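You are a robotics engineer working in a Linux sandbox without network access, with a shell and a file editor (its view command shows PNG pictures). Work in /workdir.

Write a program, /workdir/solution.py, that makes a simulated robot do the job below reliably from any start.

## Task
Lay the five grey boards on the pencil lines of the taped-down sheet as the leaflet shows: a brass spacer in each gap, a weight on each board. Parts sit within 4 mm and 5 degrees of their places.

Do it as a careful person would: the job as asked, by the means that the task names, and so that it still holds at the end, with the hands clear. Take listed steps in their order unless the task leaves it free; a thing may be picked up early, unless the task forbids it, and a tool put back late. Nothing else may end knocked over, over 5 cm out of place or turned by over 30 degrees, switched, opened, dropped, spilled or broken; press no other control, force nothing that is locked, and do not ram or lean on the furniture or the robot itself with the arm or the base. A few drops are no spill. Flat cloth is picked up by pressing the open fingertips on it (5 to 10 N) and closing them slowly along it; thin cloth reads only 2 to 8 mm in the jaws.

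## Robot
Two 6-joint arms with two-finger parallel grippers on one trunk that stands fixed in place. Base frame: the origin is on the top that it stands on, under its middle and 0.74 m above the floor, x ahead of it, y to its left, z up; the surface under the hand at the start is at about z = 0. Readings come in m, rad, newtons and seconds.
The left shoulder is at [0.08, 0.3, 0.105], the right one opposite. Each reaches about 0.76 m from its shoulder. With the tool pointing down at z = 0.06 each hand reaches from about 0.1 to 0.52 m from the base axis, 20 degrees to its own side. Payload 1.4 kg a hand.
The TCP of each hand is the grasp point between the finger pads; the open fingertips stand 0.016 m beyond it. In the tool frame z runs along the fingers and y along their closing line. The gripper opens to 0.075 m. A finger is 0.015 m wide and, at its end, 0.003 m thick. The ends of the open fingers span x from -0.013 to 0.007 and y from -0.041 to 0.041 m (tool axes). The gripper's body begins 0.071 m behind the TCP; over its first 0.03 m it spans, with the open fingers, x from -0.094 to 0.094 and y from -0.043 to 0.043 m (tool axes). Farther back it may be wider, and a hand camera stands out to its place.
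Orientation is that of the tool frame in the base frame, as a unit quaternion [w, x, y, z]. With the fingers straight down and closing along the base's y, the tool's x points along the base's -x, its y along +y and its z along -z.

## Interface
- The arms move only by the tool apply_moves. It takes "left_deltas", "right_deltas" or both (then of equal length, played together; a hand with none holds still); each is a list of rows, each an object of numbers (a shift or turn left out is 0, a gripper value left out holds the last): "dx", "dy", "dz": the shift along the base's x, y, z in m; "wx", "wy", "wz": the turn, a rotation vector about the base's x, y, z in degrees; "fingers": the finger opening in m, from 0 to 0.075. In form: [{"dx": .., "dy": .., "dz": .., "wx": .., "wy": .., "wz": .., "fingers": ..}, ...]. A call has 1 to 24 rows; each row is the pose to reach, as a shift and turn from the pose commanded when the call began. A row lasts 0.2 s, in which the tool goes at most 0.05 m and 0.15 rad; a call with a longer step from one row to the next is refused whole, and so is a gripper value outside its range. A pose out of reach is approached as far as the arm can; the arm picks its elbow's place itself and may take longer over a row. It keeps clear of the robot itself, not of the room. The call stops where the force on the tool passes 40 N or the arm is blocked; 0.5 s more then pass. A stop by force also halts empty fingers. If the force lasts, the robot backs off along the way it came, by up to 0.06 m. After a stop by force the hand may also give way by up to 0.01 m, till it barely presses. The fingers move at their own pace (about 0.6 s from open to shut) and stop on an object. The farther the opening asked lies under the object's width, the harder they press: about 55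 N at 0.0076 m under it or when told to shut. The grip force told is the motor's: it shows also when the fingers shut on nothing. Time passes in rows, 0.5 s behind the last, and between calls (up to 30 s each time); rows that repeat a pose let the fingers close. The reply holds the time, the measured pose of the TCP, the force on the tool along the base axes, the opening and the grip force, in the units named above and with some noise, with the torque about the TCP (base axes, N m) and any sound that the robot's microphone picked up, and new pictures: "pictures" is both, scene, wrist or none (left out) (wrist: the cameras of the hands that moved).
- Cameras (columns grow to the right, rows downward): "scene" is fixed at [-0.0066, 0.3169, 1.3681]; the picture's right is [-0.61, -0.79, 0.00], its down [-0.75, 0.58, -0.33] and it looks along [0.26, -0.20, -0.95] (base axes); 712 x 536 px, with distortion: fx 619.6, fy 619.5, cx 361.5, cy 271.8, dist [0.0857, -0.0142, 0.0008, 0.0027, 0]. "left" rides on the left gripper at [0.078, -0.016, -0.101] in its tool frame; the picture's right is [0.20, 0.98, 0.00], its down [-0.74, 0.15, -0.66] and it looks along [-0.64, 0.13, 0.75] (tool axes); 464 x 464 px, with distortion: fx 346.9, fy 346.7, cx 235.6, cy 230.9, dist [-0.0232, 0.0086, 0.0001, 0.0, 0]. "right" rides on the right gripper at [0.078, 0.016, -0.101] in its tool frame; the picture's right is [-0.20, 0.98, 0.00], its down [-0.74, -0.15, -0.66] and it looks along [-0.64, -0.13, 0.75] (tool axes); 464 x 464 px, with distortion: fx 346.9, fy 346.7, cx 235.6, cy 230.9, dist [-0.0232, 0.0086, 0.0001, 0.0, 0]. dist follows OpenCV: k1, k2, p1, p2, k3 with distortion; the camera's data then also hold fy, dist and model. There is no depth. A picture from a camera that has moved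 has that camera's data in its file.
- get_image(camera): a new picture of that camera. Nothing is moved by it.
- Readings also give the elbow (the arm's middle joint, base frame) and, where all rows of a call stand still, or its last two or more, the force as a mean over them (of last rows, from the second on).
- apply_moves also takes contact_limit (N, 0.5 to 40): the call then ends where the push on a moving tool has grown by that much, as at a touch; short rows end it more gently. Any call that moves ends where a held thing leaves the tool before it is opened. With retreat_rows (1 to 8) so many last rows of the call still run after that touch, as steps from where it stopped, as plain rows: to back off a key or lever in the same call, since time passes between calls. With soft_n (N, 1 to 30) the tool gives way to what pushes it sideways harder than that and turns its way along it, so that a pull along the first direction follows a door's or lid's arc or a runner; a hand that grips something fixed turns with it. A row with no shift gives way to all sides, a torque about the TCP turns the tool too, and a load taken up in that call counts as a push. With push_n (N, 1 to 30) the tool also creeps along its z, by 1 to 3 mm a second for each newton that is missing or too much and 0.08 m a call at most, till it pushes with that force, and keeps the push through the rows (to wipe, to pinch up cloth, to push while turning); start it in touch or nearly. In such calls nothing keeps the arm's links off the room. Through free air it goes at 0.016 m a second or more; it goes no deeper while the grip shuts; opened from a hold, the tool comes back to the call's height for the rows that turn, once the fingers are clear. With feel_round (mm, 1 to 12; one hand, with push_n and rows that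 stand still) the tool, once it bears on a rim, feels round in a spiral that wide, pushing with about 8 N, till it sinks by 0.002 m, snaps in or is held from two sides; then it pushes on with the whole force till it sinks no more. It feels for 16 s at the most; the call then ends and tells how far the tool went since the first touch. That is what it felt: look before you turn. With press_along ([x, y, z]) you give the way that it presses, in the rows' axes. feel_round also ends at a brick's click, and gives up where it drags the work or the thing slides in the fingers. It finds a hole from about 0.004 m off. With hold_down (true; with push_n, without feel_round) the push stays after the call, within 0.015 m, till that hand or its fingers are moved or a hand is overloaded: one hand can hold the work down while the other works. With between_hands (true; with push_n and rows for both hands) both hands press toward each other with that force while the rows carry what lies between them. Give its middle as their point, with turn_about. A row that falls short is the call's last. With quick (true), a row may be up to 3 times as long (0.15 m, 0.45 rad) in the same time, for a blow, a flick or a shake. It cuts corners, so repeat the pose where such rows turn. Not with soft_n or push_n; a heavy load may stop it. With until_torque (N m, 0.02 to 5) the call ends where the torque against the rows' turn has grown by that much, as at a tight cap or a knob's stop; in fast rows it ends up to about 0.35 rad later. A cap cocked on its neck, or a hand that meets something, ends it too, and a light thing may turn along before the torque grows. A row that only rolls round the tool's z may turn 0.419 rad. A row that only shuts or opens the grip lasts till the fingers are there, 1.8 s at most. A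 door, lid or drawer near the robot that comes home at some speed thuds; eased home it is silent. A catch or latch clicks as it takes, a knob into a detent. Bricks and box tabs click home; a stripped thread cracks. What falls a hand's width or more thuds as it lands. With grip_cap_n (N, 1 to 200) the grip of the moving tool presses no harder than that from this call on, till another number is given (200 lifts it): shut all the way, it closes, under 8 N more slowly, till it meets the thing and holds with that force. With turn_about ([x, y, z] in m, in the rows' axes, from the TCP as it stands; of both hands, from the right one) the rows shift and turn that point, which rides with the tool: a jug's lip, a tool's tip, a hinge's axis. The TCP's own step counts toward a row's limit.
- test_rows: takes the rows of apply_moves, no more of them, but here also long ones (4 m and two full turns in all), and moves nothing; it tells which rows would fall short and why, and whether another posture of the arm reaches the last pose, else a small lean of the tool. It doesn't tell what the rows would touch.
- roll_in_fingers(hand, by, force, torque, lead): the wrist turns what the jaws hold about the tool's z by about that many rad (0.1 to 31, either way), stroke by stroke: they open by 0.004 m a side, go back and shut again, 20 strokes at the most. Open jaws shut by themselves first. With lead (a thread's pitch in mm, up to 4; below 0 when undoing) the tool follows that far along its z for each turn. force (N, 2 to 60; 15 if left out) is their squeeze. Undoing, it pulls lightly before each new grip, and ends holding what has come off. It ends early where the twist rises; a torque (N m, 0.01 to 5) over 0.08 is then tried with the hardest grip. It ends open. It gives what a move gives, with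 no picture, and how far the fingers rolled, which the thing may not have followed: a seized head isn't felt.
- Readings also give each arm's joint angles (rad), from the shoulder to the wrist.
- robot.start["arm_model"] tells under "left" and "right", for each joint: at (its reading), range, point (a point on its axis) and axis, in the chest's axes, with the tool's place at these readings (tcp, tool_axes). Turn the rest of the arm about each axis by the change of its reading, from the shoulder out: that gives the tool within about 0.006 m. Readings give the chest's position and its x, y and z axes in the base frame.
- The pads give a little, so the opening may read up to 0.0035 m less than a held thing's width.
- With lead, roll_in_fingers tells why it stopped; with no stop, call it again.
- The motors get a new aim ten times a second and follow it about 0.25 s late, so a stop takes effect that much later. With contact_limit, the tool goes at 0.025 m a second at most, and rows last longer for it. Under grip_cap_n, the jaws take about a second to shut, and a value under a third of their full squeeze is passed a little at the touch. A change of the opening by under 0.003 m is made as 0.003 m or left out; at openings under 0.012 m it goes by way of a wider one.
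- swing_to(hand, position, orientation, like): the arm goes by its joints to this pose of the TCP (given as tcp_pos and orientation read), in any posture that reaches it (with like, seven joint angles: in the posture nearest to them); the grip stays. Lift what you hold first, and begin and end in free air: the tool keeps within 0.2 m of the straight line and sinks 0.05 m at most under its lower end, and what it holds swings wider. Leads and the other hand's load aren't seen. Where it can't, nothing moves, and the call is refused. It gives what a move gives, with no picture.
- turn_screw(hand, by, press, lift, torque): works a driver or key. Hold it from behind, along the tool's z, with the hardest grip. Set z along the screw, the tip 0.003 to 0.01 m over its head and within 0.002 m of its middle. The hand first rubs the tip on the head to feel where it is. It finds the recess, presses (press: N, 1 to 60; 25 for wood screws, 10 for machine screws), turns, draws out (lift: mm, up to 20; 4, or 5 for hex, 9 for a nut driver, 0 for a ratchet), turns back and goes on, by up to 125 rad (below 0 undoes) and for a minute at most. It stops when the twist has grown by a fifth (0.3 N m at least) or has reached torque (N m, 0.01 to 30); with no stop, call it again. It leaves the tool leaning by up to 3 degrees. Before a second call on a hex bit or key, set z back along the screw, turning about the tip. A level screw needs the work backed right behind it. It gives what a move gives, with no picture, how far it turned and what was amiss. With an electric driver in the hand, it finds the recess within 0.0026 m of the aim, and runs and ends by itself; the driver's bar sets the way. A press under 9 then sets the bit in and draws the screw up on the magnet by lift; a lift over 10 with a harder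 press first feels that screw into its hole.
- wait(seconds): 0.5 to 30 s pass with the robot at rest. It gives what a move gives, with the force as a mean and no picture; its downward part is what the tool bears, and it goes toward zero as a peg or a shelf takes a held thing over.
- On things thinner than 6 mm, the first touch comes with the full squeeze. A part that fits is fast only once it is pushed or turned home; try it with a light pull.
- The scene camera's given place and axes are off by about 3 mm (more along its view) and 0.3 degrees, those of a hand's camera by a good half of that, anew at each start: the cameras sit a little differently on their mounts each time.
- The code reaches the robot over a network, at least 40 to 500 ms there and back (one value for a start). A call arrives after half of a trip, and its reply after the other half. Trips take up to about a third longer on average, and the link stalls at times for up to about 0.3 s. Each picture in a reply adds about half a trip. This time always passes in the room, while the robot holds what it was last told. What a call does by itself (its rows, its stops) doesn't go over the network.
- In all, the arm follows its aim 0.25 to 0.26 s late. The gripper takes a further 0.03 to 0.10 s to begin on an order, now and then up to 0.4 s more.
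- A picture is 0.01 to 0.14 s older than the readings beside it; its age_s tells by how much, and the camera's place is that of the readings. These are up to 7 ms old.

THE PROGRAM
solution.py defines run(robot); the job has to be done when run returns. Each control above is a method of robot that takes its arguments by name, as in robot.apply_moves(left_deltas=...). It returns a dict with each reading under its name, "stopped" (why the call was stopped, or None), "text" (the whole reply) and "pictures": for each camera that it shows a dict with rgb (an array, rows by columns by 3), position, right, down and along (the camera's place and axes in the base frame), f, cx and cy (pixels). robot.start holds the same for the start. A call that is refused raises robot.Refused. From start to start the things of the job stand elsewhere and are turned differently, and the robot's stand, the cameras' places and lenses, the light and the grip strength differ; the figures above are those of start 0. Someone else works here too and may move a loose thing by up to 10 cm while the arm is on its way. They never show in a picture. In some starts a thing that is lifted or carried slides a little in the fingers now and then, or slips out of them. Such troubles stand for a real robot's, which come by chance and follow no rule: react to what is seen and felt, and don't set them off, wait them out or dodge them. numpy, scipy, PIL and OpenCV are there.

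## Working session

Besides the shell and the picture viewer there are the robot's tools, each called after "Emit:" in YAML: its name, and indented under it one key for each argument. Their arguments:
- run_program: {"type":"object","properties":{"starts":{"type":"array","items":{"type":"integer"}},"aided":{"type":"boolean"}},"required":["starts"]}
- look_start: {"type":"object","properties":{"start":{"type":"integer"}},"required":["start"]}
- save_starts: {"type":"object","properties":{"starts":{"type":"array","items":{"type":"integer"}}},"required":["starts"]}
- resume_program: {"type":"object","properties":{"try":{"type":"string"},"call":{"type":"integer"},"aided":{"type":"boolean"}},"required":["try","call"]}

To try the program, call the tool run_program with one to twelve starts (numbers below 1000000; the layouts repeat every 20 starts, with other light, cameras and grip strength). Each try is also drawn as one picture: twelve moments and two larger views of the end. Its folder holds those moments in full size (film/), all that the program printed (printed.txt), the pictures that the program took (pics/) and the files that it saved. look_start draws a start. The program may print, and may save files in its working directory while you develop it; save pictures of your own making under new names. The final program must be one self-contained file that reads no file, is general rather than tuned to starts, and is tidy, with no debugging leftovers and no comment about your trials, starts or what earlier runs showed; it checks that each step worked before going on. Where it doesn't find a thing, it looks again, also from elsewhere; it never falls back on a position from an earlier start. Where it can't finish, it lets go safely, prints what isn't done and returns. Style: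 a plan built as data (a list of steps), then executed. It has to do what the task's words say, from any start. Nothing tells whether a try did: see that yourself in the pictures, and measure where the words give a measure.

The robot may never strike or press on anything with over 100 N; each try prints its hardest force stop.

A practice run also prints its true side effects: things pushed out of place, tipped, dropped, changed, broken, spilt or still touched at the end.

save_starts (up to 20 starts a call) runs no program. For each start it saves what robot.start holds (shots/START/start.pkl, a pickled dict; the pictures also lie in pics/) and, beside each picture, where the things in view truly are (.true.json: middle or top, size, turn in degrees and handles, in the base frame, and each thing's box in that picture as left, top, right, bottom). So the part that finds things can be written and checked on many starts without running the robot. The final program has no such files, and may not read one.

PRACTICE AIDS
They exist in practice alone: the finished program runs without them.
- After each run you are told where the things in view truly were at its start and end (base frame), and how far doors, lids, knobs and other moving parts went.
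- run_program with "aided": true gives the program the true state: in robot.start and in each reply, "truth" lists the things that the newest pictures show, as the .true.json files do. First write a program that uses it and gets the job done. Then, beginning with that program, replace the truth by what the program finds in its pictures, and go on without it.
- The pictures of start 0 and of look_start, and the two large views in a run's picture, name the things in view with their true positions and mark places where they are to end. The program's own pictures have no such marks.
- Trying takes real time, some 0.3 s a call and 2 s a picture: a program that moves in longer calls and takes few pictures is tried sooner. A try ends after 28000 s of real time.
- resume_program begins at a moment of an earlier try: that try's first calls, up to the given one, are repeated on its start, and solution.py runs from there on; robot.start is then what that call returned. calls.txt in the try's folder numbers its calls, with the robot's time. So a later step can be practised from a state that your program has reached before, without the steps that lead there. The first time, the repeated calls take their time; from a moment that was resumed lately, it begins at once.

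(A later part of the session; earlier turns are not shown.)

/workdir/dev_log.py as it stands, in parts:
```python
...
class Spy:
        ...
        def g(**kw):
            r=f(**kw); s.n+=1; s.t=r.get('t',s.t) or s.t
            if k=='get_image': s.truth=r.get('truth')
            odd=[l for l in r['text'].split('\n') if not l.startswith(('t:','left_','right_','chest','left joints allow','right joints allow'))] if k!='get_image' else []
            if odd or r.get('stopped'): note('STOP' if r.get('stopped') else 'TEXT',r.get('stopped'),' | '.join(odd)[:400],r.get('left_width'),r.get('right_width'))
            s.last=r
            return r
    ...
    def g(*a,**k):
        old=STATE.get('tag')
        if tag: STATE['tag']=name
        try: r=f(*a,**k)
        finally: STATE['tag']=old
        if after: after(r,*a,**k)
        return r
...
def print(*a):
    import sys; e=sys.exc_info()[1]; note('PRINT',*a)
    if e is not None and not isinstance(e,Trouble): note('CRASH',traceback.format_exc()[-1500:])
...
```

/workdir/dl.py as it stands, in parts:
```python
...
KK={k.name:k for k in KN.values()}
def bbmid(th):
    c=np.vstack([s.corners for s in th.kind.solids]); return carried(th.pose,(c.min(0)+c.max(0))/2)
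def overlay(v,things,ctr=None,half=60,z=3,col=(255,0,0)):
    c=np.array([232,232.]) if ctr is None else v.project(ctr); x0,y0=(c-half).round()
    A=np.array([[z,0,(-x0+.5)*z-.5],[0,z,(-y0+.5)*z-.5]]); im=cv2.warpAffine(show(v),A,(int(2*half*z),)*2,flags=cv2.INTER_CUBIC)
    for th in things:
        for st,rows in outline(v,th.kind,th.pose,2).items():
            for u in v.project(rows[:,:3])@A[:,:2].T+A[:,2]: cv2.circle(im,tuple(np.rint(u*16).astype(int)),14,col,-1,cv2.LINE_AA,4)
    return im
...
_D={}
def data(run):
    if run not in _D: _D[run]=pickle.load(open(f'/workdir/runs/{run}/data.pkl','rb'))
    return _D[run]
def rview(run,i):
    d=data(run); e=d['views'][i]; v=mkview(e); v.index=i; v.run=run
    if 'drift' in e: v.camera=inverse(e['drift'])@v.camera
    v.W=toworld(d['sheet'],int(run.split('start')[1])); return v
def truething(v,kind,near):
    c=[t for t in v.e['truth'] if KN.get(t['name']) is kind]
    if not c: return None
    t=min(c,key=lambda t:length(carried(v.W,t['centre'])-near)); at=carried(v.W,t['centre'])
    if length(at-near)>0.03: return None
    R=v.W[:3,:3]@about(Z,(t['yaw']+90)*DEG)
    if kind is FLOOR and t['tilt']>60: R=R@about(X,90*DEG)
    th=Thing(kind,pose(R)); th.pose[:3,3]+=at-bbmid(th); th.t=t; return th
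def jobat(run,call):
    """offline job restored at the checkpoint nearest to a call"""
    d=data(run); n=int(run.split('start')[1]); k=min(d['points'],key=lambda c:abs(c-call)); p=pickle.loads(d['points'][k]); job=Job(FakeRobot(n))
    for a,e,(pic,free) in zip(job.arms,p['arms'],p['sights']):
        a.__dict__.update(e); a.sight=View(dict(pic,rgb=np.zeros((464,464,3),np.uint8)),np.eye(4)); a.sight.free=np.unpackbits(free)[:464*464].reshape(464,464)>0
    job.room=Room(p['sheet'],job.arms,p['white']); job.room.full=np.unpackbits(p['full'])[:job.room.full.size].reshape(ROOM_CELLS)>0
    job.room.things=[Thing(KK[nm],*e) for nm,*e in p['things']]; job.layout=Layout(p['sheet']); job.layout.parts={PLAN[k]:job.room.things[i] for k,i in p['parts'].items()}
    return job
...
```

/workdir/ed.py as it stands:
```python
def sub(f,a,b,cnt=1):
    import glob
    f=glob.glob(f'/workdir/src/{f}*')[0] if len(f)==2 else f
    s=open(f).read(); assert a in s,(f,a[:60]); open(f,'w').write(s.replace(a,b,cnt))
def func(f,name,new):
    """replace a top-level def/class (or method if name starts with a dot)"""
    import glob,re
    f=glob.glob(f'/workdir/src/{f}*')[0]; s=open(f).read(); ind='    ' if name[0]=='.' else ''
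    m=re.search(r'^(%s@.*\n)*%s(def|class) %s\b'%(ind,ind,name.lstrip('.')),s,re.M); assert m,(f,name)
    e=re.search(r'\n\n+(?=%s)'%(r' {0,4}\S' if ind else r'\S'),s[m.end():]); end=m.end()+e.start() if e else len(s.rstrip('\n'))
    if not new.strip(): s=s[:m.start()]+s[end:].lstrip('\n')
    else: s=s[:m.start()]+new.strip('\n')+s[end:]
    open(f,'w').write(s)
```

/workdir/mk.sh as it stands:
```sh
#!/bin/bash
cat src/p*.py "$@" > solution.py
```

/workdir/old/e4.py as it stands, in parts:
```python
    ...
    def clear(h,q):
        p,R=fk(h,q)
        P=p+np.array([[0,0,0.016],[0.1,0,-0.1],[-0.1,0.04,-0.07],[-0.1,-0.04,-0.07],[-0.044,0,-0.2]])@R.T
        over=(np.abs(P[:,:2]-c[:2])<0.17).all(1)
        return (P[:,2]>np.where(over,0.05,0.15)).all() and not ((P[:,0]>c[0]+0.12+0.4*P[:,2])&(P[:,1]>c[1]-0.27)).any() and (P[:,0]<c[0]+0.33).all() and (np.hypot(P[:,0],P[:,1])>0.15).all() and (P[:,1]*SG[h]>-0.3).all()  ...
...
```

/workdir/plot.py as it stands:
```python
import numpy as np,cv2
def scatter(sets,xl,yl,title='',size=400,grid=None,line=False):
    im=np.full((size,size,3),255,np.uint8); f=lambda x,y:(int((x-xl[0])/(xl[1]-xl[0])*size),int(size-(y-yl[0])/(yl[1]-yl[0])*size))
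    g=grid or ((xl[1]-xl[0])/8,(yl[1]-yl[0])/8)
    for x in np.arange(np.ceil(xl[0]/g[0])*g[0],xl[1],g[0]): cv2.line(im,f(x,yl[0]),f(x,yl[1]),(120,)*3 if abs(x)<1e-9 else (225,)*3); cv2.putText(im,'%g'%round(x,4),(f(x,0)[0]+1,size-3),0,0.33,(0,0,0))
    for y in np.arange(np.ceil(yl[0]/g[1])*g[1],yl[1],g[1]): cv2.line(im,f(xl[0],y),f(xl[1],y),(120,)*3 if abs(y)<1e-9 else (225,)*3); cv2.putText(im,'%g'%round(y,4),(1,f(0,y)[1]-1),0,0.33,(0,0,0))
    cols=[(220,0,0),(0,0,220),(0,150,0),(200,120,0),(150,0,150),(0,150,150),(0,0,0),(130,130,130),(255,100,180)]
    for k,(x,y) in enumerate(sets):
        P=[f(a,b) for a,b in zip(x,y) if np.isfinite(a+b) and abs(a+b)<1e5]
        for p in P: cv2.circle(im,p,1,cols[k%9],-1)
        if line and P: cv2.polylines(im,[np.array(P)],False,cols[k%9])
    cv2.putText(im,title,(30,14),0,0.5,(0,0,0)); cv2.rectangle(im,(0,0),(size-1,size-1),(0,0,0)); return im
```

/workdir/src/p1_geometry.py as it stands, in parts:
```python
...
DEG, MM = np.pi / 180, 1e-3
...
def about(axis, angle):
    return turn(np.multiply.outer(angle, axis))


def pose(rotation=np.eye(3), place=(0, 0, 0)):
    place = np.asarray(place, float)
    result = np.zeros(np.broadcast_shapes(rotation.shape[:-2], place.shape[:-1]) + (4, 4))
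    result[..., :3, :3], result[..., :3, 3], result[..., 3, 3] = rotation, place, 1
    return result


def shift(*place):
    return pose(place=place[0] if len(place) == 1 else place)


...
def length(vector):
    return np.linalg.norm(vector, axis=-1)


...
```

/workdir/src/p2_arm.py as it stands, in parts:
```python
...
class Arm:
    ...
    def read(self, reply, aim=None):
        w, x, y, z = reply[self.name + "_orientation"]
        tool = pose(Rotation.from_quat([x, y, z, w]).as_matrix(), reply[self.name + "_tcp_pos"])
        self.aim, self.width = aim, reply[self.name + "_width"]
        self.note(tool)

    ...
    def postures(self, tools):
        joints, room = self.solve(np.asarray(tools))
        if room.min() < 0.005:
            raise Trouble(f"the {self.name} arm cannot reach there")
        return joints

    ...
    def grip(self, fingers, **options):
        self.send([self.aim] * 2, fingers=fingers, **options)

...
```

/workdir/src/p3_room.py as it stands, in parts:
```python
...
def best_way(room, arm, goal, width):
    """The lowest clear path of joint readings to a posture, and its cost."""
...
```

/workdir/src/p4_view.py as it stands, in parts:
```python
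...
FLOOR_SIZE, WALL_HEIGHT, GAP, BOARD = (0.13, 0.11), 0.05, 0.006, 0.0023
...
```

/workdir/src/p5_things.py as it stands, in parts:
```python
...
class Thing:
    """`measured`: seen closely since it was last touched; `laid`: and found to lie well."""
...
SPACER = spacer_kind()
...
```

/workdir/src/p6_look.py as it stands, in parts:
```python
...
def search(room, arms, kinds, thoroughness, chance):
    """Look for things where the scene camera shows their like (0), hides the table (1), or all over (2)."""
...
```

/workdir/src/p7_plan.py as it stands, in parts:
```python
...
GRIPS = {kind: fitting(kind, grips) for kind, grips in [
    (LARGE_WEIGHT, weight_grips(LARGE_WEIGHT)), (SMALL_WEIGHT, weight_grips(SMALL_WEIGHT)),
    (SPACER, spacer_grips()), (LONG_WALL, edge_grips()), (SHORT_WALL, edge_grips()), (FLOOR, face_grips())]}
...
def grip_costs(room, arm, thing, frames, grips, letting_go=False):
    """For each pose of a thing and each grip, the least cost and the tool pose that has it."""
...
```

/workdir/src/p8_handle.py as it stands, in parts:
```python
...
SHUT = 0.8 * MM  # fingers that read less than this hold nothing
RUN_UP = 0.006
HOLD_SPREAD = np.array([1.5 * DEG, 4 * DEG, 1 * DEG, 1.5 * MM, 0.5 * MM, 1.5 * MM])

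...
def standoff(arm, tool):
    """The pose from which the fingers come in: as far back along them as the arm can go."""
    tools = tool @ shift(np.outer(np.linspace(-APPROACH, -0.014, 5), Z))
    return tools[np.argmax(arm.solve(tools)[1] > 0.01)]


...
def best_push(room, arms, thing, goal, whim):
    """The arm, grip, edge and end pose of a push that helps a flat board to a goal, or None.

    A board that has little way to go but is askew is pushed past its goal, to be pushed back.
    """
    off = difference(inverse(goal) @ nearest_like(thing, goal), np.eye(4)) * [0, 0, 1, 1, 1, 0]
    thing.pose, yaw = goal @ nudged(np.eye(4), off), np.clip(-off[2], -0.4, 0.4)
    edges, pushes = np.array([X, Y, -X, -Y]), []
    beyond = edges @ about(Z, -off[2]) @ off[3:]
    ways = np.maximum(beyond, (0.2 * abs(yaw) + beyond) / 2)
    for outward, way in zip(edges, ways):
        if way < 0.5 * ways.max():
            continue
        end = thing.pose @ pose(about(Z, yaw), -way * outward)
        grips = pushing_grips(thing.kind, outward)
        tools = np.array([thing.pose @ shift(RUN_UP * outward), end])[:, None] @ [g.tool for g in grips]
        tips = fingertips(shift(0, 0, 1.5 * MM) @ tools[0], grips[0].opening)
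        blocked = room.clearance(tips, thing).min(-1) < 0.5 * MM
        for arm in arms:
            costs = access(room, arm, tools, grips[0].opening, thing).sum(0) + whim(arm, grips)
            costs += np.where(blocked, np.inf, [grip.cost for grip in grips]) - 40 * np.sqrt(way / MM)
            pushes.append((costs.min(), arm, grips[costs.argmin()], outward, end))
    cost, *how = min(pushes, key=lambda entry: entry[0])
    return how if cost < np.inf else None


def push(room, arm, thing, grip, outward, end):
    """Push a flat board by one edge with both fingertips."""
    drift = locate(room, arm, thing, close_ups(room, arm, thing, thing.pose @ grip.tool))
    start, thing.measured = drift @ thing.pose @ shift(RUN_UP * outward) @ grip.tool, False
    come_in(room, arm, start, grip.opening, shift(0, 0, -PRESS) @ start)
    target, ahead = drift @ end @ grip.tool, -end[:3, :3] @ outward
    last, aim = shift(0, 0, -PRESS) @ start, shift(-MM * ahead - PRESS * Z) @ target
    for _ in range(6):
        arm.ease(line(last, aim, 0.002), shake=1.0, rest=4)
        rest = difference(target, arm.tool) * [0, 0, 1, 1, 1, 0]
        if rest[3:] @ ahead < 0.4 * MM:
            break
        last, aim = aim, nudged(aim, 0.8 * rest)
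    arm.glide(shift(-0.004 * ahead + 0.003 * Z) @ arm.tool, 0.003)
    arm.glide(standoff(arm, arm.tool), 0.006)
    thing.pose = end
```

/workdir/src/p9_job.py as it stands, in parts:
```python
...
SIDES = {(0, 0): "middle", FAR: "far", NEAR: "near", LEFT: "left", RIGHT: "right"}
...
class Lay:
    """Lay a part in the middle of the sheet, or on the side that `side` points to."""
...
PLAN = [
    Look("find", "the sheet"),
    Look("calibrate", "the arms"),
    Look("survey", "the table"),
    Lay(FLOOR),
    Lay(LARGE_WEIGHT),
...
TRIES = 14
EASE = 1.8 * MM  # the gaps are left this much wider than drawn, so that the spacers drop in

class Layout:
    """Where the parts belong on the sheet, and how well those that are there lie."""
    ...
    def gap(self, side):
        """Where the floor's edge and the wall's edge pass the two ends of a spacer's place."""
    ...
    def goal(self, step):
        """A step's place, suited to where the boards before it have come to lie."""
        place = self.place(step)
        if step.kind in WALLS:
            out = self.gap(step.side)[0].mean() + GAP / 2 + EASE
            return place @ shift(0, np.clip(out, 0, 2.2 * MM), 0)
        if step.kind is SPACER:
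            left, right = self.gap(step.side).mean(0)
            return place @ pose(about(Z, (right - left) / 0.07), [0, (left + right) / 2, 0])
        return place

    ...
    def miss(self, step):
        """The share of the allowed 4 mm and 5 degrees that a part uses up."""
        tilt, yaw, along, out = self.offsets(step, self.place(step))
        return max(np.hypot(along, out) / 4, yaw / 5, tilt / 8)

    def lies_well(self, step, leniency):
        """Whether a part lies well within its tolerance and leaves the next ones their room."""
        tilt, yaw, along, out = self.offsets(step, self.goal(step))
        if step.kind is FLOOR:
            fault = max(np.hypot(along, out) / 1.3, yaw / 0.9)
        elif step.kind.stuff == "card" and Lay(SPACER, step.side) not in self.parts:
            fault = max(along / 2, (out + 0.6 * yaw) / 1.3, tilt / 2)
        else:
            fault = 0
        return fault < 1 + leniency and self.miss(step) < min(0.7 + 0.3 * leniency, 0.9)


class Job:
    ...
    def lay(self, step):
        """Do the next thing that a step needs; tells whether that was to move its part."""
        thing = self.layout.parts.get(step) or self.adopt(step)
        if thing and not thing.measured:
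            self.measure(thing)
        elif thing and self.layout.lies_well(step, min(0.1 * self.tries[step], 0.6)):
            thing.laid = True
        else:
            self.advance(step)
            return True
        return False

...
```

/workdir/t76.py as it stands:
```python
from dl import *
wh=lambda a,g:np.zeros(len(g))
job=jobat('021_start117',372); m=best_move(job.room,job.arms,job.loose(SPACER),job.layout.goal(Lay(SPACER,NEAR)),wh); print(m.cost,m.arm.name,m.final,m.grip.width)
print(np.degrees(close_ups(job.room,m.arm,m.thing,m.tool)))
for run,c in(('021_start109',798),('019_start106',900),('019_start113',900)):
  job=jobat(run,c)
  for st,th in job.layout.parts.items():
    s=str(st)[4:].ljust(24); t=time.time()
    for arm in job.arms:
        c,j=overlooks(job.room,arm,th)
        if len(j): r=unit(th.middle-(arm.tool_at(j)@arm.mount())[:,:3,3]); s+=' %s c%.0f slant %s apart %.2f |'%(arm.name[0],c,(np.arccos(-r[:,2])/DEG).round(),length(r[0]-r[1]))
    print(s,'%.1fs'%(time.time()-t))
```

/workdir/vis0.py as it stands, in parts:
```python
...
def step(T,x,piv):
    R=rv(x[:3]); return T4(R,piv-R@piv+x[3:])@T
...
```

```bash
cd /workdir && pkill -f t82.py; (OMP_NUM_THREADS=1 nohup python t82.py 0 150 long_wall short_wall small_weight > o1.txt 2>&1 &); python ev.py 024_start149 380 2000 110 | tail -75
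```

```text
 l119(.90,3mm,1°) => 0.83 [-2.5 0.6 0.4] [0.7 0.5 0.9]
383 spF: Lc6t43w12 l121(.82,1mm,0°) w11.4 p123(.71,0mm,1°) p124(.73,1mm,1°) put l125(.90,2mm,1°) => 0.65 [-2.0 0.2 -0.5] [1.0 0.3 0.4]
406 spL: Rc8t36w12 l127(.86,2mm,1°) w11.5 p129(.71,1mm,0°) p130(.77,1mm,0°) put l131(.90,2mm,2°) => 0.54 [-1.1 1.7 -0.3] [1.7 0.5 0.2]
434 spR: Rc6t9w12 l133(.93,1mm,1°) w11.5 p135(.76,1mm,0°) p136(.79,0mm,1°) put l137(.89,1mm,1°) => 0.33 [-0.4 -0.6 -0.2] [-0.0 -0.6 0.3]
458 spN: Rc68t42w26 l139(.68,2mm,3°) w25.3 p141(.13,1mm,1°) p141(.68,2mm,2°) p141(.57,2mm,3°) p141(.68,3mm,0°) p141(.59,3mm,3°) p141(.69,2mm,2°) p141(.58,5mm,6°) p141(.61,1mm,0°) p142(.68,1mm,0°) put l143(.92,3mm,3°) => 0.56 [2.2 -0.8 -0.9] [2.6 0.2 -0.3]
482 REVIEW stock14 flagged 7 l150(.83,1mm,0°) => 0.96 [-0.9 1.6 -0.2] [0.4 -0.3 0.2]
498 shwaF: l152(.91,1mm,0°) pushL[-100]t4 l154(.78,1mm,1°) => 0.96 [-0.9 1.6 0.0] [0.1 0.2 0.5]
518 shwaF: l156(.66,2mm,1°) pushL[-100]t0 l158(.87,1mm,1°) => 0.98 [-0.5 1.7 -0.2] [-0.5 0.6 0.5]
539 shwaF: l160(.90,1mm,0°) pushL[-100]t4 l162(.79,1mm,0°) => 0.93 [-0.8 1.5 0.1] [0.1 0.3 0.3]
555 shwaF: l164(.61,2mm,1°) pushL[-100]t7 l166(.89,0mm,1°) => 0.97 [-0.1 1.7 -0.3] [-0.5 0.4 0.3]
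572 shwaF: l168(.74,1mm,0°) pushL[010]t20 !too many tries to lay short wall (far). !lay short wall (far), review the boards, review the spacers, lay small END 170 views
```

```bash
cd /workdir && python t74.py 024
```

```text
                fbom    lwem    lwar    lwal    swaf    swan    sspf    sspl    sspr    sspn    swef    swel    swer    swen
024_start141 1.0/0.8 0.0/0.4 2.2/2.3 1.4/1.1 0.0/0.7 3.2/3.2 2.2/1.9 1.4/1.7 1.0/1.7 1.4/1.0 0.0/0.6 2.2/2.6 1.0/0.6 1.0/1.2
024_start143 1.0/1.3 1.0/1.3 2.0/2.0 1.0/2.1 2.0/2.6 2.2/2.2 1.4/1.8 2.2/2.4 2.2/2.3 1.4/1.1 1.4/0.7 2.0/1.2 0.0/0.7 2.0/2.2
024_start146 0.0/1.2 2.0/2.1 1.4/1.3 2.0/1.9 2.2/2.9 1.4/1.0 1.4/0.6 1.4/1.0 1.0/1.2 1.0/0.5 0.0/0.6 1.0/1.9 1.0/0.2 1.0/1.2
024_start148 1.0/1.4 1.0/1.2 1.0/1.0 2.2/2.2 1.0/1.0 2.8/2.1 1.0/0.7 2.2/2.7 0.0/1.2 1.4/0.8 2.2/2.0 2.2/2.4 1.4/1.0 1.4/1.2
024_start152 1.4/1.1 2.0/1.7 1.4/1.5 3.2/2.8 1.0/1.3 2.2/2.2 1.0/0.8 0.0/1.1 0.0/0.0 2.2/2.6 1.4/1.9 2.2/1.8 1.4/1.7 1.0/1.5
024_start154 1.4/1.3 1.0/0.4 1.0/1.9 3.0/2.8 1.0/1.8 1.0/0.9 1.4/1.2 1.0/2.3 0.0/0.4 2.0/2.3 2.2/1.9 1.0/1.0 2.8/2.8 1.4/1.5
024_start155 1.4/1.5 2.2/1.7 2.0/2.2 2.0/1.0 1.4/2.0 1.4/1.1 1.0/0.6 1.4/1.0 1.0/0.5 1.0/1.7 1.4/0.8 2.2/2.8 1.4/1.9 1.0/1.0
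024_start156 1.0/1.2 2.0/1.6 2.2/1.9 3.0/2.8 2.0/2.5 2.0/2.4 2.2/2.0 1.4/1.4 1.0/0.9 1.0/1.1 1.4/1.3 2.0/1.6 1.4/1.3 1.4/1.6
024_start157 2.0/1.6 1.0/1.1 0.0/0.6 2.0/2.2 1.0/1.2 2.2/1.5 2.8/2.2 2.2/2.0 1.0/1.0 1.0/0.7 1.0/0.8 1.4/1.5 0.0/0.4 2.0/2.1
024_start159 1.0/0.6 1.0/0.5 2.0/2.5 2.0/2.0 3.0/2.9 3.6/3.1 1.0/1.0 1.0/1.0 2.0/2.5 1.0/1.6 2.2/2.4 0.0/0.6 0.0/1.4 2.8/2.8
  mean along    -0.1    -0.2     0.2    -0.1     0.0     0.2     0.3     0.4     0.1    -0.0     0.2     0.7    -0.3     1.1
    sd along     1.0     0.7     0.6     0.5     0.4     1.2     1.2     1.1     0.7     1.0     1.0     0.8     0.9     0.7
    mean out     0.4     0.0     1.4     2.1     1.4     1.9     0.3     0.7     0.5     0.6     0.4     0.5     0.3    -0.1
      sd out     0.5     1.3     0.7     0.7     0.8     0.7     1.1     0.8     0.8     0.8     1.1     1.4     0.9     0.9
```

```bash
cd /workdir && cat > t85.py <<'EOF'
from dl import *
import os,dl,re
runs=[r for r in sorted(os.listdir('runs')) if r[:3] in sys.argv[1:] and os.path.exists(f'runs/{r}/data.pkl')]
A=[]
for run in runs:
    d=data(run); L=open(f'runs/{run}/events.txt').read().split('\n')
    for i,l in enumerate(L):
        if 'ADVANCE spacer' in l:
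            j=next((k for k in range(i+1,len(L)) if 'ADVANCE' in L[k] or '=> fault' in L[k] or 'PRINT' in L[k]),None)
            if j is None or '=> fault' not in L[j]: continue
            p=pickle.loads(d['points'][int(l.split()[0])]); lay=Layout(p['sheet']); T=[Thing(KK[nm],*e) for nm,*e in p['things']]; lay.parts={PLAN[k]:T[i] for k,i in p['parts'].items()}
            side={v:k for k,v in SIDES.items()}[re.search(r'\((\w+)\)',l)[1]]; g=lay.gap(side); w=(g[1]-g[0])*1e3
            v=[float(x) for x in re.findall(r'-?\d+\.\d+',L[j].split('fault')[1])]; mv=next(x for x in L[i:j] if 'MOVE' in x)
            A.append((w.min(),w.mean(),*v)); 
            if np.hypot(v[4],v[5])>4 or v[0]>.75: print(run[9:],SIDES[side],w.round(1),v,mv.split(']')[1])
    dl._D.clear()
A=np.array(A); print(len(A),'gap pct',np.percentile(A[:,0],[0,10,25,50,75,90]).round(1))
for lo,hi in((0,6.6),(6.6,7.2),(7.2,7.8),(7.8,12)):
    B=A[(A[:,0]>=lo)&(A[:,0]<hi)]; print(lo,hi,len(B),'tilted',(np.hypot(B[:,6],B[:,7])>5).sum(),'sd',B[:,3:].std(0).round(1))
EOF
python t85.py 019 021 023 024; cat o1.txt
```

```text
105 right [7.9 7.7] [0.95, 3.7, -0.6, 0.2, 0.8, -0.4, 0.6]  left cost 30 tilt 48 w 0.012 final
113 left [7.1 7. ] [0.81, -3.2, 0.4, 0.6, 0.7, -0.1, -0.3]  left cost 4 tilt 44 w 0.012 final
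113 right [7.8 7.6] [1.12, 1.2, -1.1, 1.8, -8.9, 0.1, 0.5]  left cost 10 tilt 28 w 0.026 final
113 right [7.8 7.6] [0.78, 3.1, -1.0, 0.4, 0.9, 0.4, -0.1]  left cost 6 tilt 44 w 0.012 final
116 left [7.2 7.2] [0.88, -3.3, -0.3, 0.3, 0.5, -0.2, 0.3]  left cost 4 tilt 43 w 0.012 final
102 far [7.7 8.1] [0.67, 0.7, -1.4, -0.7, -5.3, 0.2, -0.4]  left cost 3 tilt 9 w 0.012 final
102 near [7.9 7.6] [1.26, -0.2, 3.4, 2.6, 10.1, -0.3, 0.8]  left cost 9 tilt 1 w 0.026 final
109 near [7.2 7.6] [1.25, -4.6, 0.1, -2.2, 1.5, 0.1, -1.4]  left cost 4 tilt 42 w 0.012 final
109 near [7.2 7.6] [1.06, 2.7, 1.5, -0.2, 2.0, 0.2, -1.0]  left cost 9 tilt 48 w 0.012 final
140 near [8.8 8.8] [0.59, -1.3, -0.0, 0.6, -4.8, -0.1, -0.5]  left cost 22 tilt 42 w 0.012 final
141 near [7.1 7.2] [2.01, -7.9, 0.4, -0.2, 0.2, -0.2, 0.4]  right cost 19 tilt 44 w 0.012 final
141 near [7.1 7.2] [0.71, 0.1, -1.3, -1.3, -5.7, 0.4, -0.6]  left cost 5 tilt 43 w 0.012 final
148 right [7.2 7.3] [0.53, 0.5, -0.3, 1.3, 4.0, -1.3, 0.3]  right cost 8 tilt 9 w 0.026 final
148 near [6.2 6.2] [0.54, -0.6, -1.2, -0.6, -4.3, 0.5, 0.1]  left cost 9 tilt 31 w 0.012 final
149 far [8.  8.6] [0.83, -2.5, 0.6, 0.4, 0.7, 0.5, 0.9]  right cost 4 tilt 35 w 0.012 final
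150 right [6.9 7.2] [0.64, 1.3, 0.3, 1.1, 5.1, -0.9, 0.4]  right cost 9 tilt 18 w 0.026 final
152 near [7.5 7.1] [0.54, 1.2, 0.3, -0.2, -4.3, -0.4, 0.6]  right cost 13 tilt 1 w 0.012 final
154 left [7.7 7.4] [1.81, 1.4, 5.1, 2.2, -1.1, 0.3, 0.3]  right cost 13 tilt 12 w 0.026 final
155 left [6.  5.8] [0.78, 2.8, 0.4, 0.3, 0.8, 0.9, -0.3]  right cost 5 tilt 36 w 0.012 final
155 near [8.1 6.9] [0.69, -0.5, -0.3, 0.1, 5.3, 1.3, -1.2]  right cost 10 tilt 35 w 0.026 final
156 left [8.9 8.4] [0.83, 3.1, -0.3, -0.4, -1.2, 0.1, 0.2]  left cost 4 tilt 28 w 0.012 final
156 right [8.2 7.4] [0.63, 1.0, -1.5, 0.2, -4.9, -1.0, 0.0]  right cost 16 tilt 1 w 0.026 final
157 right [9.2 8.6] [0.76, 0.2, 1.8, -0.1, 2.1, 0.1, -0.4]  left cost 7 tilt 43 w 0.012 final
159 right [8. 8.] [1.17, -4.1, 1.5, -0.5, 0.5, 1.0, 0.6]  left cost 5 tilt 36 w 0.012 final
159 near [9.3 9.1] [0.65, -0.7, -1.4, -0.5, 5.2, -0.7, 0.3]  left cost 5 tilt 29 w 0.012 final
119 gap pct [5.6 6.8 7.1 7.4 8.  8.4]
0 6.6 9 tilted 0 sd [1.1 0.5 0.4 2.1 0.5 0.2]
6.6 7.2 28 tilted 3 sd [2.1 0.7 0.6 2.2 0.6 0.5]
7.2 7.8 46 tilted 4 sd [1.5 1.3 0.9 2.6 0.6 0.5]
7.8 12 36 tilted 1 sd [1.3 0.9 0.6 1.6 0.6 0.5]
  9 149 lay long wall (right) at [404.  34.  13.] local [ 27. -30.] up 1.0 pick inf | near floor board 39
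```

```bash
cd /workdir && cat > e1.py <<'EOF'
from ed import *
sub('p9','EASE = 1.8 * MM','EASE = 1.5 * MM')
sub('p9','''            out = self.gap(step.side)[0].mean() + GAP / 2 + EASE
            return place @ shift(0, np.clip(out, 0, 2.2 * MM), 0)''','''            ease = 0 if Lay(SPACER, step.side) in self.parts else EASE
            out = self.gap(step.side)[0].mean() + GAP / 2 + ease
            return place @ shift(0, np.clip(out, 0, 2 * MM), 0)''')
sub('p9','''self.miss(step) < min(0.7 + 0.3 * leniency, 0.9)''','''self.miss(step) < 0.68 + 0.3 * leniency''')
sub('p9','''min(0.1 * self.tries[step], 0.6)''','''min(self.tries[step] / (TRIES - 2), 1)''')
sub('p8','''        if way < 0.5 * ways.max():
            continue
        end = thing.pose @ pose(about(Z, yaw), -way * outward)''','''        if way < min(0.5 * ways.max() + 0.4 * MM, ways.max()):
            continue
        end = thing.pose @ pose(about(Z, yaw), -way * outward)''')
sub('p8','''    target, ahead = drift @ end @ grip.tool, -end[:3, :3] @ outward
''','''    ahead = -end[:3, :3] @ outward
    target = drift @ shift(PAD_GIVE * ahead) @ end @ grip.tool
''')
sub('p8','''RUN_UP = 0.006
''','''RUN_UP, PAD_GIVE = 0.006, 0.4 * MM
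''')
EOF
python e1.py; python ev.py 024_start156 340 480 150; cat o1.txt
```

```text
 l105(.88,3mm,1°) => 0.83 [3.1 -0.3 -0.4] [-1.2 0.1 0.2]
341 spL: Lc8t9w12 l107(.89,1mm,3°) w11.5 p109(.83,2mm,1°) p110(.81,0mm,0°) put l111(.89,1mm,1°) => 0.34 [1.2 -0.8 -0.1] [-0.3 0.3 -0.4]
362 spR: Rc10t8w12 l113(.66,4mm,8°) !the fingers did not get hold of the spacer stock14
382 spR: Rc12t28w26 l119(.62,3mm,1°) !the fingers did not get hold of the spacer stock14
401 spR: Rc16t1w26 l125(.92,1mm,1°) w25.5 p127(.80,1mm,1°) p128(.82,0mm,0°) put l129(.86,2mm,5°) => 0.63 [1.0 -1.5 0.2] [-4.9 -1.0 0.0]
427 spN: Rc27t17w26 l131(.80,3mm,3°) <433 TEXT None right hand out of reach, approached as far as the arm can: row 20 (row 20: the arm would meet the robot's body; short by 0.025 m and 0.122 r> !the right arm stopped short (out of reach) stock14
444 spN: Rc28t28w26 l137(.81,3mm,1°) <449 TEXT None right hand out of reach, approached as far as the arm can: row 22 (row 22: the arm would meet the robot's body; short by 0.017 m and 0.105 r> !the right arm stopped short (out of reach) stock14
458 spN: Rc28t10w26 l142(.86,4mm,2°) w25.8 p144(.84,2mm,2°) p145(.85,2mm,1°) put
  9 149 lay long wall (right) at [404.  34.  13.] local [ 27. -30.] up 1.0 pick inf | near floor board 39
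```

```bash
cd /workdir && grep -n "" runs/024_start156/events.txt | sed -n '/ADVANCE spacer (right)/,/ADVANCE spacer (near)/p' | cut -c1-170 | head -24; cat > t86.py <<'EOF'
from dl import *
run=sys.argv[1]; d=data(run); ims=[]
for i in map(int,sys.argv[2:]):
    f=next(f for f in d['fits'] if i in f[2]); th=Thing(KK[f[1]],f[4]); row=[]
    for k in f[2]:
        v=rview(run,k); row.append(overlay(v,[th],th.middle,90,2)); t=truething(v,th.kind,th.middle)
    if t: print(i,'fit',(bbmid(th)*1e3).round(1),'yaw %.0f'%(np.arctan2(th.pose[1,0],th.pose[0,0])/DEG),'tilt %.0f'%(np.arccos(th.pose[2,2])/DEG),'true',(bbmid(t)*1e3).round(1),t.t['yaw'],t.t['tilt'])
    ims.append(np.vstack(row))
cv2.imwrite('v/a.png',np.hstack(ims)[...,::-1])
EOF
python t86.py 024_start156 113 119 125
```

```text
96:  362    757 ADVANCE spacer (right)
97:  362    757 MOVE spacer [237.0 -311.1 3.7] right cost 10 tilt 8 w 0.012 final
98:  367    766   fit locate spacer [113, 114] 0.66 [2.7 2.5 -0.7] [-1.4 8.1 -0.5]
99:  371    776 PRINT lay spacer (right): the fingers did not get hold of the spacer
100:  382    792 stock 119 fbo lwa lwa lwe ssp ssp ssp ssp swa swa swe swe swe swe
101:  382    792 ADVANCE spacer (right)
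102:  382    792 MOVE spacer [237.2 -308.7 3.4] right cost 12 tilt 28 w 0.026 final
103:  386    806   fit locate spacer [119, 120] 0.62 [-2.0 -2.4 -1.0] [-0.8 -0.5 0.7]
104:  390    816 PRINT lay spacer (right): the fingers did not get hold of the spacer
105:  401    832 stock 125 fbo lwa lwa lwe ssp ssp ssp ssp swa swa swe swe swe swe
106:  401    832 ADVANCE spacer (right)
107:  401    832 MOVE spacer [14.4 -142.1 6.9] right cost 16 tilt 1 w 0.026 final
108:  406    849   fit locate spacer [125, 126] 0.92 [-0.6 0.3 -0.6] [0.5 0.6 -0.1]
109:  411    861   picked, width 0.0255
110:  414    872   fit put spacer [127] 0.80 [1.1 -0.4 -0.9] [0.3 -1.0 0.3]
111:  419    883   fit put spacer [128] 0.82 [0.3 0.0 -0.3] [-0.2 -0.1 -0.1]
112:  423    891   put
113:  427    899   fit locate spacer [129, 130] 0.86 [-1.0 1.5 0.2] [4.9 1.0 0.0]
114:  427    899   => fault 0.63 [1.0 -1.5 0.2] [-4.9 -1.0 0.0]
115:  427    899 ADVANCE spacer (near)
113 fit [ 241.2 -308.2    8.4] yaw 7 tilt 7 true [ 235. -309.   12.] 97.0 0
125 fit [  13.8 -141.8   11.8] yaw 59 tilt 0 true [  16. -143.   12.] 149.0 0
```

View /workdir/v/a.png

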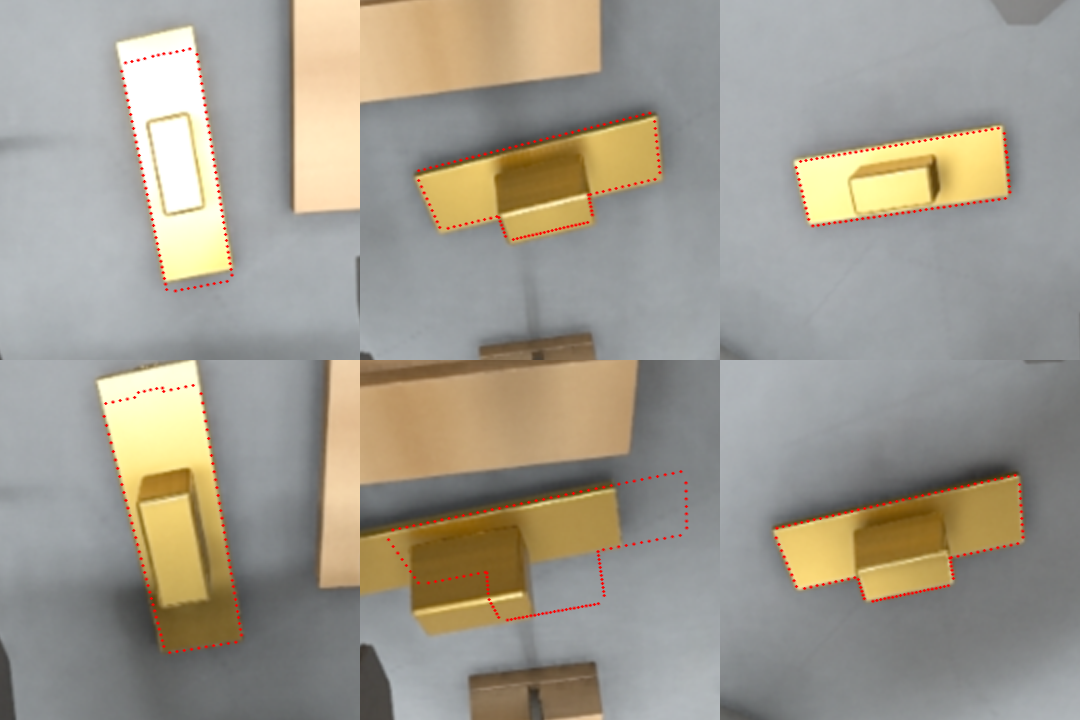

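```bash
cd /workdir && grep -n "" runs/024_start156/events.txt | sed -n '/ADVANCE spacer (near)/,/REVIEW/p' | cut -c1-330 | head -20; grep -c "robot's body" runs/02[134]*/events.txt | grep -v ":0"; ls runs/024_start156; sed -n 431,434p runs/024_start156/calls.txt | cut -c1-300; cat o1.txt
```

```text
115:  427    899 ADVANCE spacer (near)
116:  427    899 MOVE spacer [183.1 -303.4 4.5] right cost 27 tilt 17 w 0.026 final
117:  432    911   fit locate spacer [131, 132] 0.80 [-2.3 0.2 2.5] [-2.5 0.3 0.2]
118:  433    917 TEXT None right hand out of reach, approached as far as the arm can: row 20 (row 20: the arm would meet the robot's body; short by 0.025 m and 0.122 rad) 0.075 0.0497
119:  433    917 PRINT lay spacer (near): the right arm stopped short (out of reach)
120:  444    934 stock 137 fbo lwa lwa lwe ssp ssp ssp ssp swa swa swe swe swe swe
121:  444    934 ADVANCE spacer (near)
122:  444    934 MOVE spacer [183.5 -302.3 6.0] right cost 28 tilt 28 w 0.026 final
123:  448    951   fit locate spacer [137, 138] 0.81 [-2.1 -1.3 0.8] [-1.4 0.3 -0.1]
124:  449    958 TEXT None right hand out of reach, approached as far as the arm can: row 22 (row 22: the arm would meet the robot's body; short by 0.017 m and 0.105 rad) 0.075 0.0497
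125:  449    958 PRINT lay spacer (near): the right arm stopped short (out of reach)
126:  458    974 stock 142 fbo lwa lwa lwe ssp ssp ssp ssp swa swa swe swe swe swe
127:  458    974 ADVANCE spacer (near)
128:  458    974 MOVE spacer [183.7 -302.8 5.9] right cost 28 tilt 10 w 0.026 final
129:  462    991   fit locate spacer [142, 143] 0.86 [-3.5 0.9 -0.8] [0.7 2.0 0.3]
130:  468   1008   picked, width 0.0258
131:  470   1013   fit put spacer [144] 0.84 [-0.2 -0.5 -1.6] [1.4 -0.8 -0.5]
132:  475   1023   fit put spacer [145] 0.85 [1.5 0.0 -0.8] [-0.4 1.2 0.4]
133:  479   1031   put
134:  484   1046   fit locate spacer [146, 147] 0.76 [-1.6 -0.3 0.0] [1.2 0.4 0.4]
runs/024_start156/events.txt:2
calls.txt
data.pkl
events.txt
film
film.png
pics
printed.txt
solution.py
431 910.8 s apply_moves
432 910.8 s get_image
433 916.6 s apply_moves
434 917.3 s apply_moves
  9 149 lay long wall (right) at [404.  34.  13.] local [ 27. -30.] up 1.0 pick inf | near floor board 39
  36 155 lay long wall (right) at [456. 325.   1.] local [ 73. 264.] up 1.0 pick inf | near long wall 38
```

```bash
cd /workdir && cat > t87.py <<'EOF'
from dl import *
run='024_start156'; d=data(run)
for call,vi in((427,132),(444,138),(458,143)):
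    job=jobat(run,call); room=job.room; arm=job.arms[1]; e=d['views'][vi]; f=next(f for f in d['fits'] if vi in f[2])
    th=min(room.things,key=lambda t:length(t.pose[:3,3]-f[4][:3,3])); th.pose=f[4]; arm.joints=e['joints']; arm.tool=e['tool']
    G=[g for g in GRIPS[SPACER] if g.width==0.026]; c,tl=grip_costs(room,arm,th,[th.pose],G)
    print(call,'from',np.degrees(arm.joints).round())
    for k in np.argsort(c[0])[:4]:
        j=arm.postures(standoff(arm,tl[0,k])); cost,path=best_way(room,arm,j,.048)
        print('  cost %.0f tilt %.0f'%(c[0,k],np.arccos(-tl[0,k][2,2])/DEG),'way %.0f'%cost,len(path),np.degrees(path).round().tolist())
EOF
python t87.py
```

```text
427 from [ 15.  -2. 130.  81. 113.  95.]
  cost 25 tilt 20 way 8 4 [[16.0, -16.0, 129.0, 85.0, 114.0, 98.0], [-20.0, -23.0, 99.0, 79.0, 90.0, 0.0], [44.0, -22.0, 138.0, 77.0, 106.0, -55.0], [44.0, -20.0, 144.0, 68.0, 106.0, -55.0]]
  cost 26 tilt 11 way 8 4 [[16.0, -16.0, 129.0, 85.0, 114.0, 98.0], [-20.0, -23.0, 99.0, 79.0, 90.0, 0.0], [34.0, -29.0, 138.0, 76.0, 100.0, -66.0], [34.0, -28.0, 144.0, 68.0, 100.0, -66.0]]
  cost 28 tilt 30 way 9 4 [[16.0, -16.0, 129.0, 85.0, 114.0, 98.0], [-20.0, -23.0, 99.0, 79.0, 90.0, 0.0], [52.0, -13.0, 137.0, 78.0, 111.0, -45.0], [52.0, -9.0, 142.0, 69.0, 111.0, -45.0]]
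  cost 28 tilt 30 way 11 2 [[23.0, -38.0, 133.0, 84.0, 118.0, 106.0], [27.0, -28.0, 143.0, 76.0, 119.0, 109.0]]
444 from [ 26.   3. 128.  84. 118. 108.]
  cost 24 tilt 20 way 19 2 [[-20.0, -23.0, 99.0, 79.0, 90.0, 0.0], [44.0, -20.0, 144.0, 68.0, 106.0, -55.0]]
  cost 25 tilt 11 way 19 2 [[-20.0, -23.0, 99.0, 79.0, 90.0, 0.0], [34.0, -28.0, 144.0, 68.0, 100.0, -66.0]]
  cost 27 tilt 30 way 19 2 [[-20.0, -23.0, 99.0, 79.0, 90.0, 0.0], [52.0, -9.0, 142.0, 69.0, 111.0, -45.0]]
  cost 28 tilt 30 way 15 2 [[26.0, -29.0, 136.0, 84.0, 119.0, 108.0], [27.0, -28.0, 143.0, 76.0, 119.0, 108.0]]
458 from [ 20.  -3. 130.  77.  92. -83.]
  cost 22 tilt 18 way 7 3 [[26.0, -22.0, 127.0, 83.0, 97.0, -76.0], [42.0, -24.0, 131.0, 84.0, 105.0, -58.0], [42.0, -20.0, 144.0, 68.0, 105.0, -58.0]]
  cost 23 tilt 9 way 7 3 [[26.0, -22.0, 127.0, 83.0, 97.0, -76.0], [31.0, -29.0, 130.0, 83.0, 98.0, -70.0], [32.0, -27.0, 144.0, 68.0, 98.0, -69.0]]
  cost 25 tilt 18 way 8 4 [[20.0, -5.0, 125.0, 85.0, 92.0, -83.0], [-20.0, -23.0, 99.0, 79.0, 90.0, 0.0], [8.0, -33.0, 136.0, 79.0, 109.0, 87.0], [8.0, -32.0, 143.0, 71.0, 109.0, 87.0]]
  cost 25 tilt 28 way 8 4 [[20.0, -5.0, 125.0, 85.0, 92.0, -83.0], [-20.0, -23.0, 99.0, 79.0, 90.0, 0.0], [24.0, -29.0, 135.0, 83.0, 117.0, 105.0], [24.0, -28.0, 143.0, 75.0, 117.0, 105.0]]
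```

```bash
cd /workdir && for r in runs/*/; do if [ -f $r/events.txt ]; then n=$(grep -c "picked" $r/events.txt); awk -v r=$(basename $r) -v n=$n '/picked/{t=$2;k++} /MOVE/{m=$4" "$5" "$6" "$7" "$8} /STOP.*left the tool/{printf "%s pick %d/%d dt %d %s | %s %s %s\n", r,k,n,$2-t,m,$7,$8,($0~/thud/?"thud":"")}' $r/events.txt; fi; done; ls runs | wc -l; for r in runs/*/; do [ -f $r/events.txt ] && grep -l "MOVE floor" $r/events.txt; done | sed 's/.*start//; s/\/.*//' | sort -nu | wc -l; cat o1.txt
```

```text
019_start105 pick 11/20 dt 2 spacer [376.3 200.3 18.3] left | 4 (left 
019_start105 pick 12/20 dt 2 spacer [159.7 -170.0 5.7] right | 5 (right 
019_start105 pick 15/20 dt 2 small weight [116.8 5.2 11.6] | 6 (left 
024_start146 pick 2/16 dt 2 large weight [521.5 -156.2 12.2] | 3 (right 
024_start148 pick 3/17 dt 9 long wall [469.8 385.9 21.3] | 4 (left thud
024_start155 pick 1/17 dt 3 floor board [523.3 -300.5 61.0] | 8 (right 
024_start159 pick 4/15 dt 50 short wall [325.2 499.5 21.4] | 6 (left 
100
32
  9 149 lay long wall (right) at [404.  34.  13.] local [ 27. -30.] up 1.0 pick inf | near floor board 39
  36 155 lay long wall (right) at [456. 325.   1.] local [ 73. 264.] up 1.0 pick inf | near long wall 38
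```

```bash
cd /workdir && python ev.py 024_start150 340 440 120 | cut -c1-400; python ev.py 024_start155 100 200 100 | cut -c1-400; python t76.py 2>&1 | tail -3
```

```text
 l107(.86,1mm,1°) => 0.36 [0.6 -0.7 0.4] [0.7 0.4 -0.3]
341 REVIEW stock14 flagged
351 spF: Lc4t18w12 l113(.91,3mm,1°) w11.3 p115(.85,1mm,1°) p116(.85,1mm,1°) put l117(.91,2mm,1°) => 0.51 [-1.8 0.1 -0.2] [-0.2 -0.6 0.7]
376 spL: Rc4t28w12 l119(.86,1mm,1°) w11.3 p121(.84,1mm,1°) p122(.84,0mm,0°) put l123(.92,1mm,0°) => 0.71 [0.8 1.2 -0.1] [0.1 0.1 0.2]
400 spR: Rc9t18w26 l125(.85,3mm,2°) w25.4 p127(.72,1mm,3°) p128(.83,2mm,1°) put l129(.87,2mm,5°) => 0.64 [1.3 0.3 1.1] [5.1 -0.9 0.4]
421 spN: !no way was found to move a spacer stock14 l135(.91,1mm,2°) => 0.40 [1.1 0.4 0.5] [2.9 -1.4 0.2]
436 spN: !no way was found to move a spacer
 stock14
106 flboM: Rc25t12w2 l49(.85,2mm,1°) w1.9 <116 STOP stopped in row 8 (right hand): the held thing left the tool; the commanded pose is now the meas> !the right arm stopped short (stopped in row 8 (right hand): the held t stock14
121 flboM: Rc27t31w2 l53(.90,1mm,0°) w2.2 put l55(.89,16mm,4°) => 3.91 [7.4 13.8 0.3] [-0.2 0.0 -4.0]
146 flboM: l57(.73,0mm,0°) pushL[010]t0 l59(.81,2mm,1°) => 2.03 [8.1 1.0 0.2] [-0.3 0.4 0.1]
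163 flboM: l61(.79,0mm,0°) pushL[100]t14 l63(.85,1mm,0°) => 0.37 [1.1 1.0 0.3] [0.2 0.0 0.2]
180 laweM: Lc3t29w18 l65(.89,2mm,2°) w17.0 p67(.72,4mm,3°) p68(.80,1mm,2°)
small weight (left)      l c2 slant [28.  8.] apart 0.52 | 0.2s
small weight (right)     l c2 slant [28.  8.] apart 0.52 | r c6 slant [48. 38.] apart 0.49 | 0.3s
small weight (near)      l c2 slant [28.  8.] apart 0.48 | r c8 slant [48. 48.] apart 0.51 | 0.3s
```

```bash
cd /workdir && cat res.py; cat dev_x.py; python res.py 024_start150:421 024_start149:482 && ./mk.sh dev_log.py dev_r.py dev_x.py && wc solution.py
```

```text
# res.py run:call ... -> dev_r.py
import sys,pickle,zlib,base64
R={}
for a in sys.argv[1:]:
    run,call=a.split(':'); call=int(call); d=pickle.load(open(f'runs/{run}/data.pkl','rb'))
    t=[float(l.split()[1]) for l in open(f'runs/{run}/calls.txt') if l.split() and l.split()[0]==str(call)][0]
    R[t]=(call,base64.b64encode(zlib.compress(d['points'][call])).decode()); print(run,call,t)
open('dev_r.py','w').write(f'\nRESUME={R!r}\n')
TRIES=8
024_start150 421 1034.0
024_start149 482 1045.8
  2244  13098 182728 solution.py
```

Emit:
resume_program:
  try: "024_start150"
  call: 421
  aided: true

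```text
start 150: the program ran to its end; ended at 1848 s after 326 calls; force stops 0; side effects: none; picture: runs/025_start150/film.png
truly, at the start (base frame, m): grey floor board middle [0.515, -0.35, 0.061], turned 0.0 degrees; long wall board middle [0.472, 0.34, 0.021], turned -88.0 degrees; long wall board middle [0.47, 0.248, 0.021], turned -96.0 degrees; short wall board middle [0.326, 0.336, 0.021], turned -85.0 degrees; short wall board middle [0.322, 0.248, 0.021], turned -80.0 degrees; brass spacer middle [0.336, -0.166, 0.009], turned 104.0 degrees; brass spacer middle [0.169, -0.114, 0.012], turned 42.0 degrees; brass spacer middle [0.391, -0.428, 0.012], turned -71.0 degrees; brass spacer middle [0.189, -0.375, 0.012], turned -126.0 degrees; large iron weight middle [0.586, -0.241, 0.022], turned 57.0 degrees; small iron weight middle [0.683, -0.296, 0.022], turned -47.0 degrees; small iron weight middle [0.555, -0.43, 0.022], turned 170.0 degrees; small iron weight middle [0.463, -0.172, 0.022], turned -140.0 degrees; small iron weight middle [0.442, -0.23, 0.022], turned -124.0 degrees; six-sided bottom board middle [0.33, -0.525, 0.059], turned -180.0 degrees; pressing pad middle [0.465, -0.525, 0.015], turned -90.0 degrees
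truly, at the end (base frame, m): grey floor board middle [0.374, 0.01, 0.013], turned -90.0 degrees; long wall board middle [0.375, 0.097, 0.013], turned -90.0 degrees; long wall board middle [0.375, -0.077, 0.013], turned -90.0 degrees; short wall board middle [0.472, 0.01, 0.013], turned 180.0 degrees; short wall board middle [0.276, 0.01, 0.013], turned 179.0 degrees; brass spacer middle [0.305, 0.011, 0.024], turned 0.0 degrees; brass spacer middle [0.443, 0.012, 0.024], turned 0.0 degrees; brass spacer middle [0.375, 0.068, 0.024], turned -90.0 degrees; brass spacer middle [0.373, -0.048, 0.024], turned -90.0 degrees; large iron weight middle [0.375, 0.01, 0.036], turned 56.0 degrees; small iron weight middle [0.474, 0.011, 0.036], turned -133.0 degrees; small iron weight middle [0.375, 0.099, 0.036], turned -78.0 degrees; six-sided bottom board middle [0.33, -0.525, 0.059], turned -180.0 degrees; small wall board middle [0.31, -0.665, 0.029], turned -90.0 degrees; small wall board middle [0.346, -0.665, 0.029], turned -90.0 degrees; small wall board middle [0.382, -0.665, 0.029], turned -90.0 degrees
```

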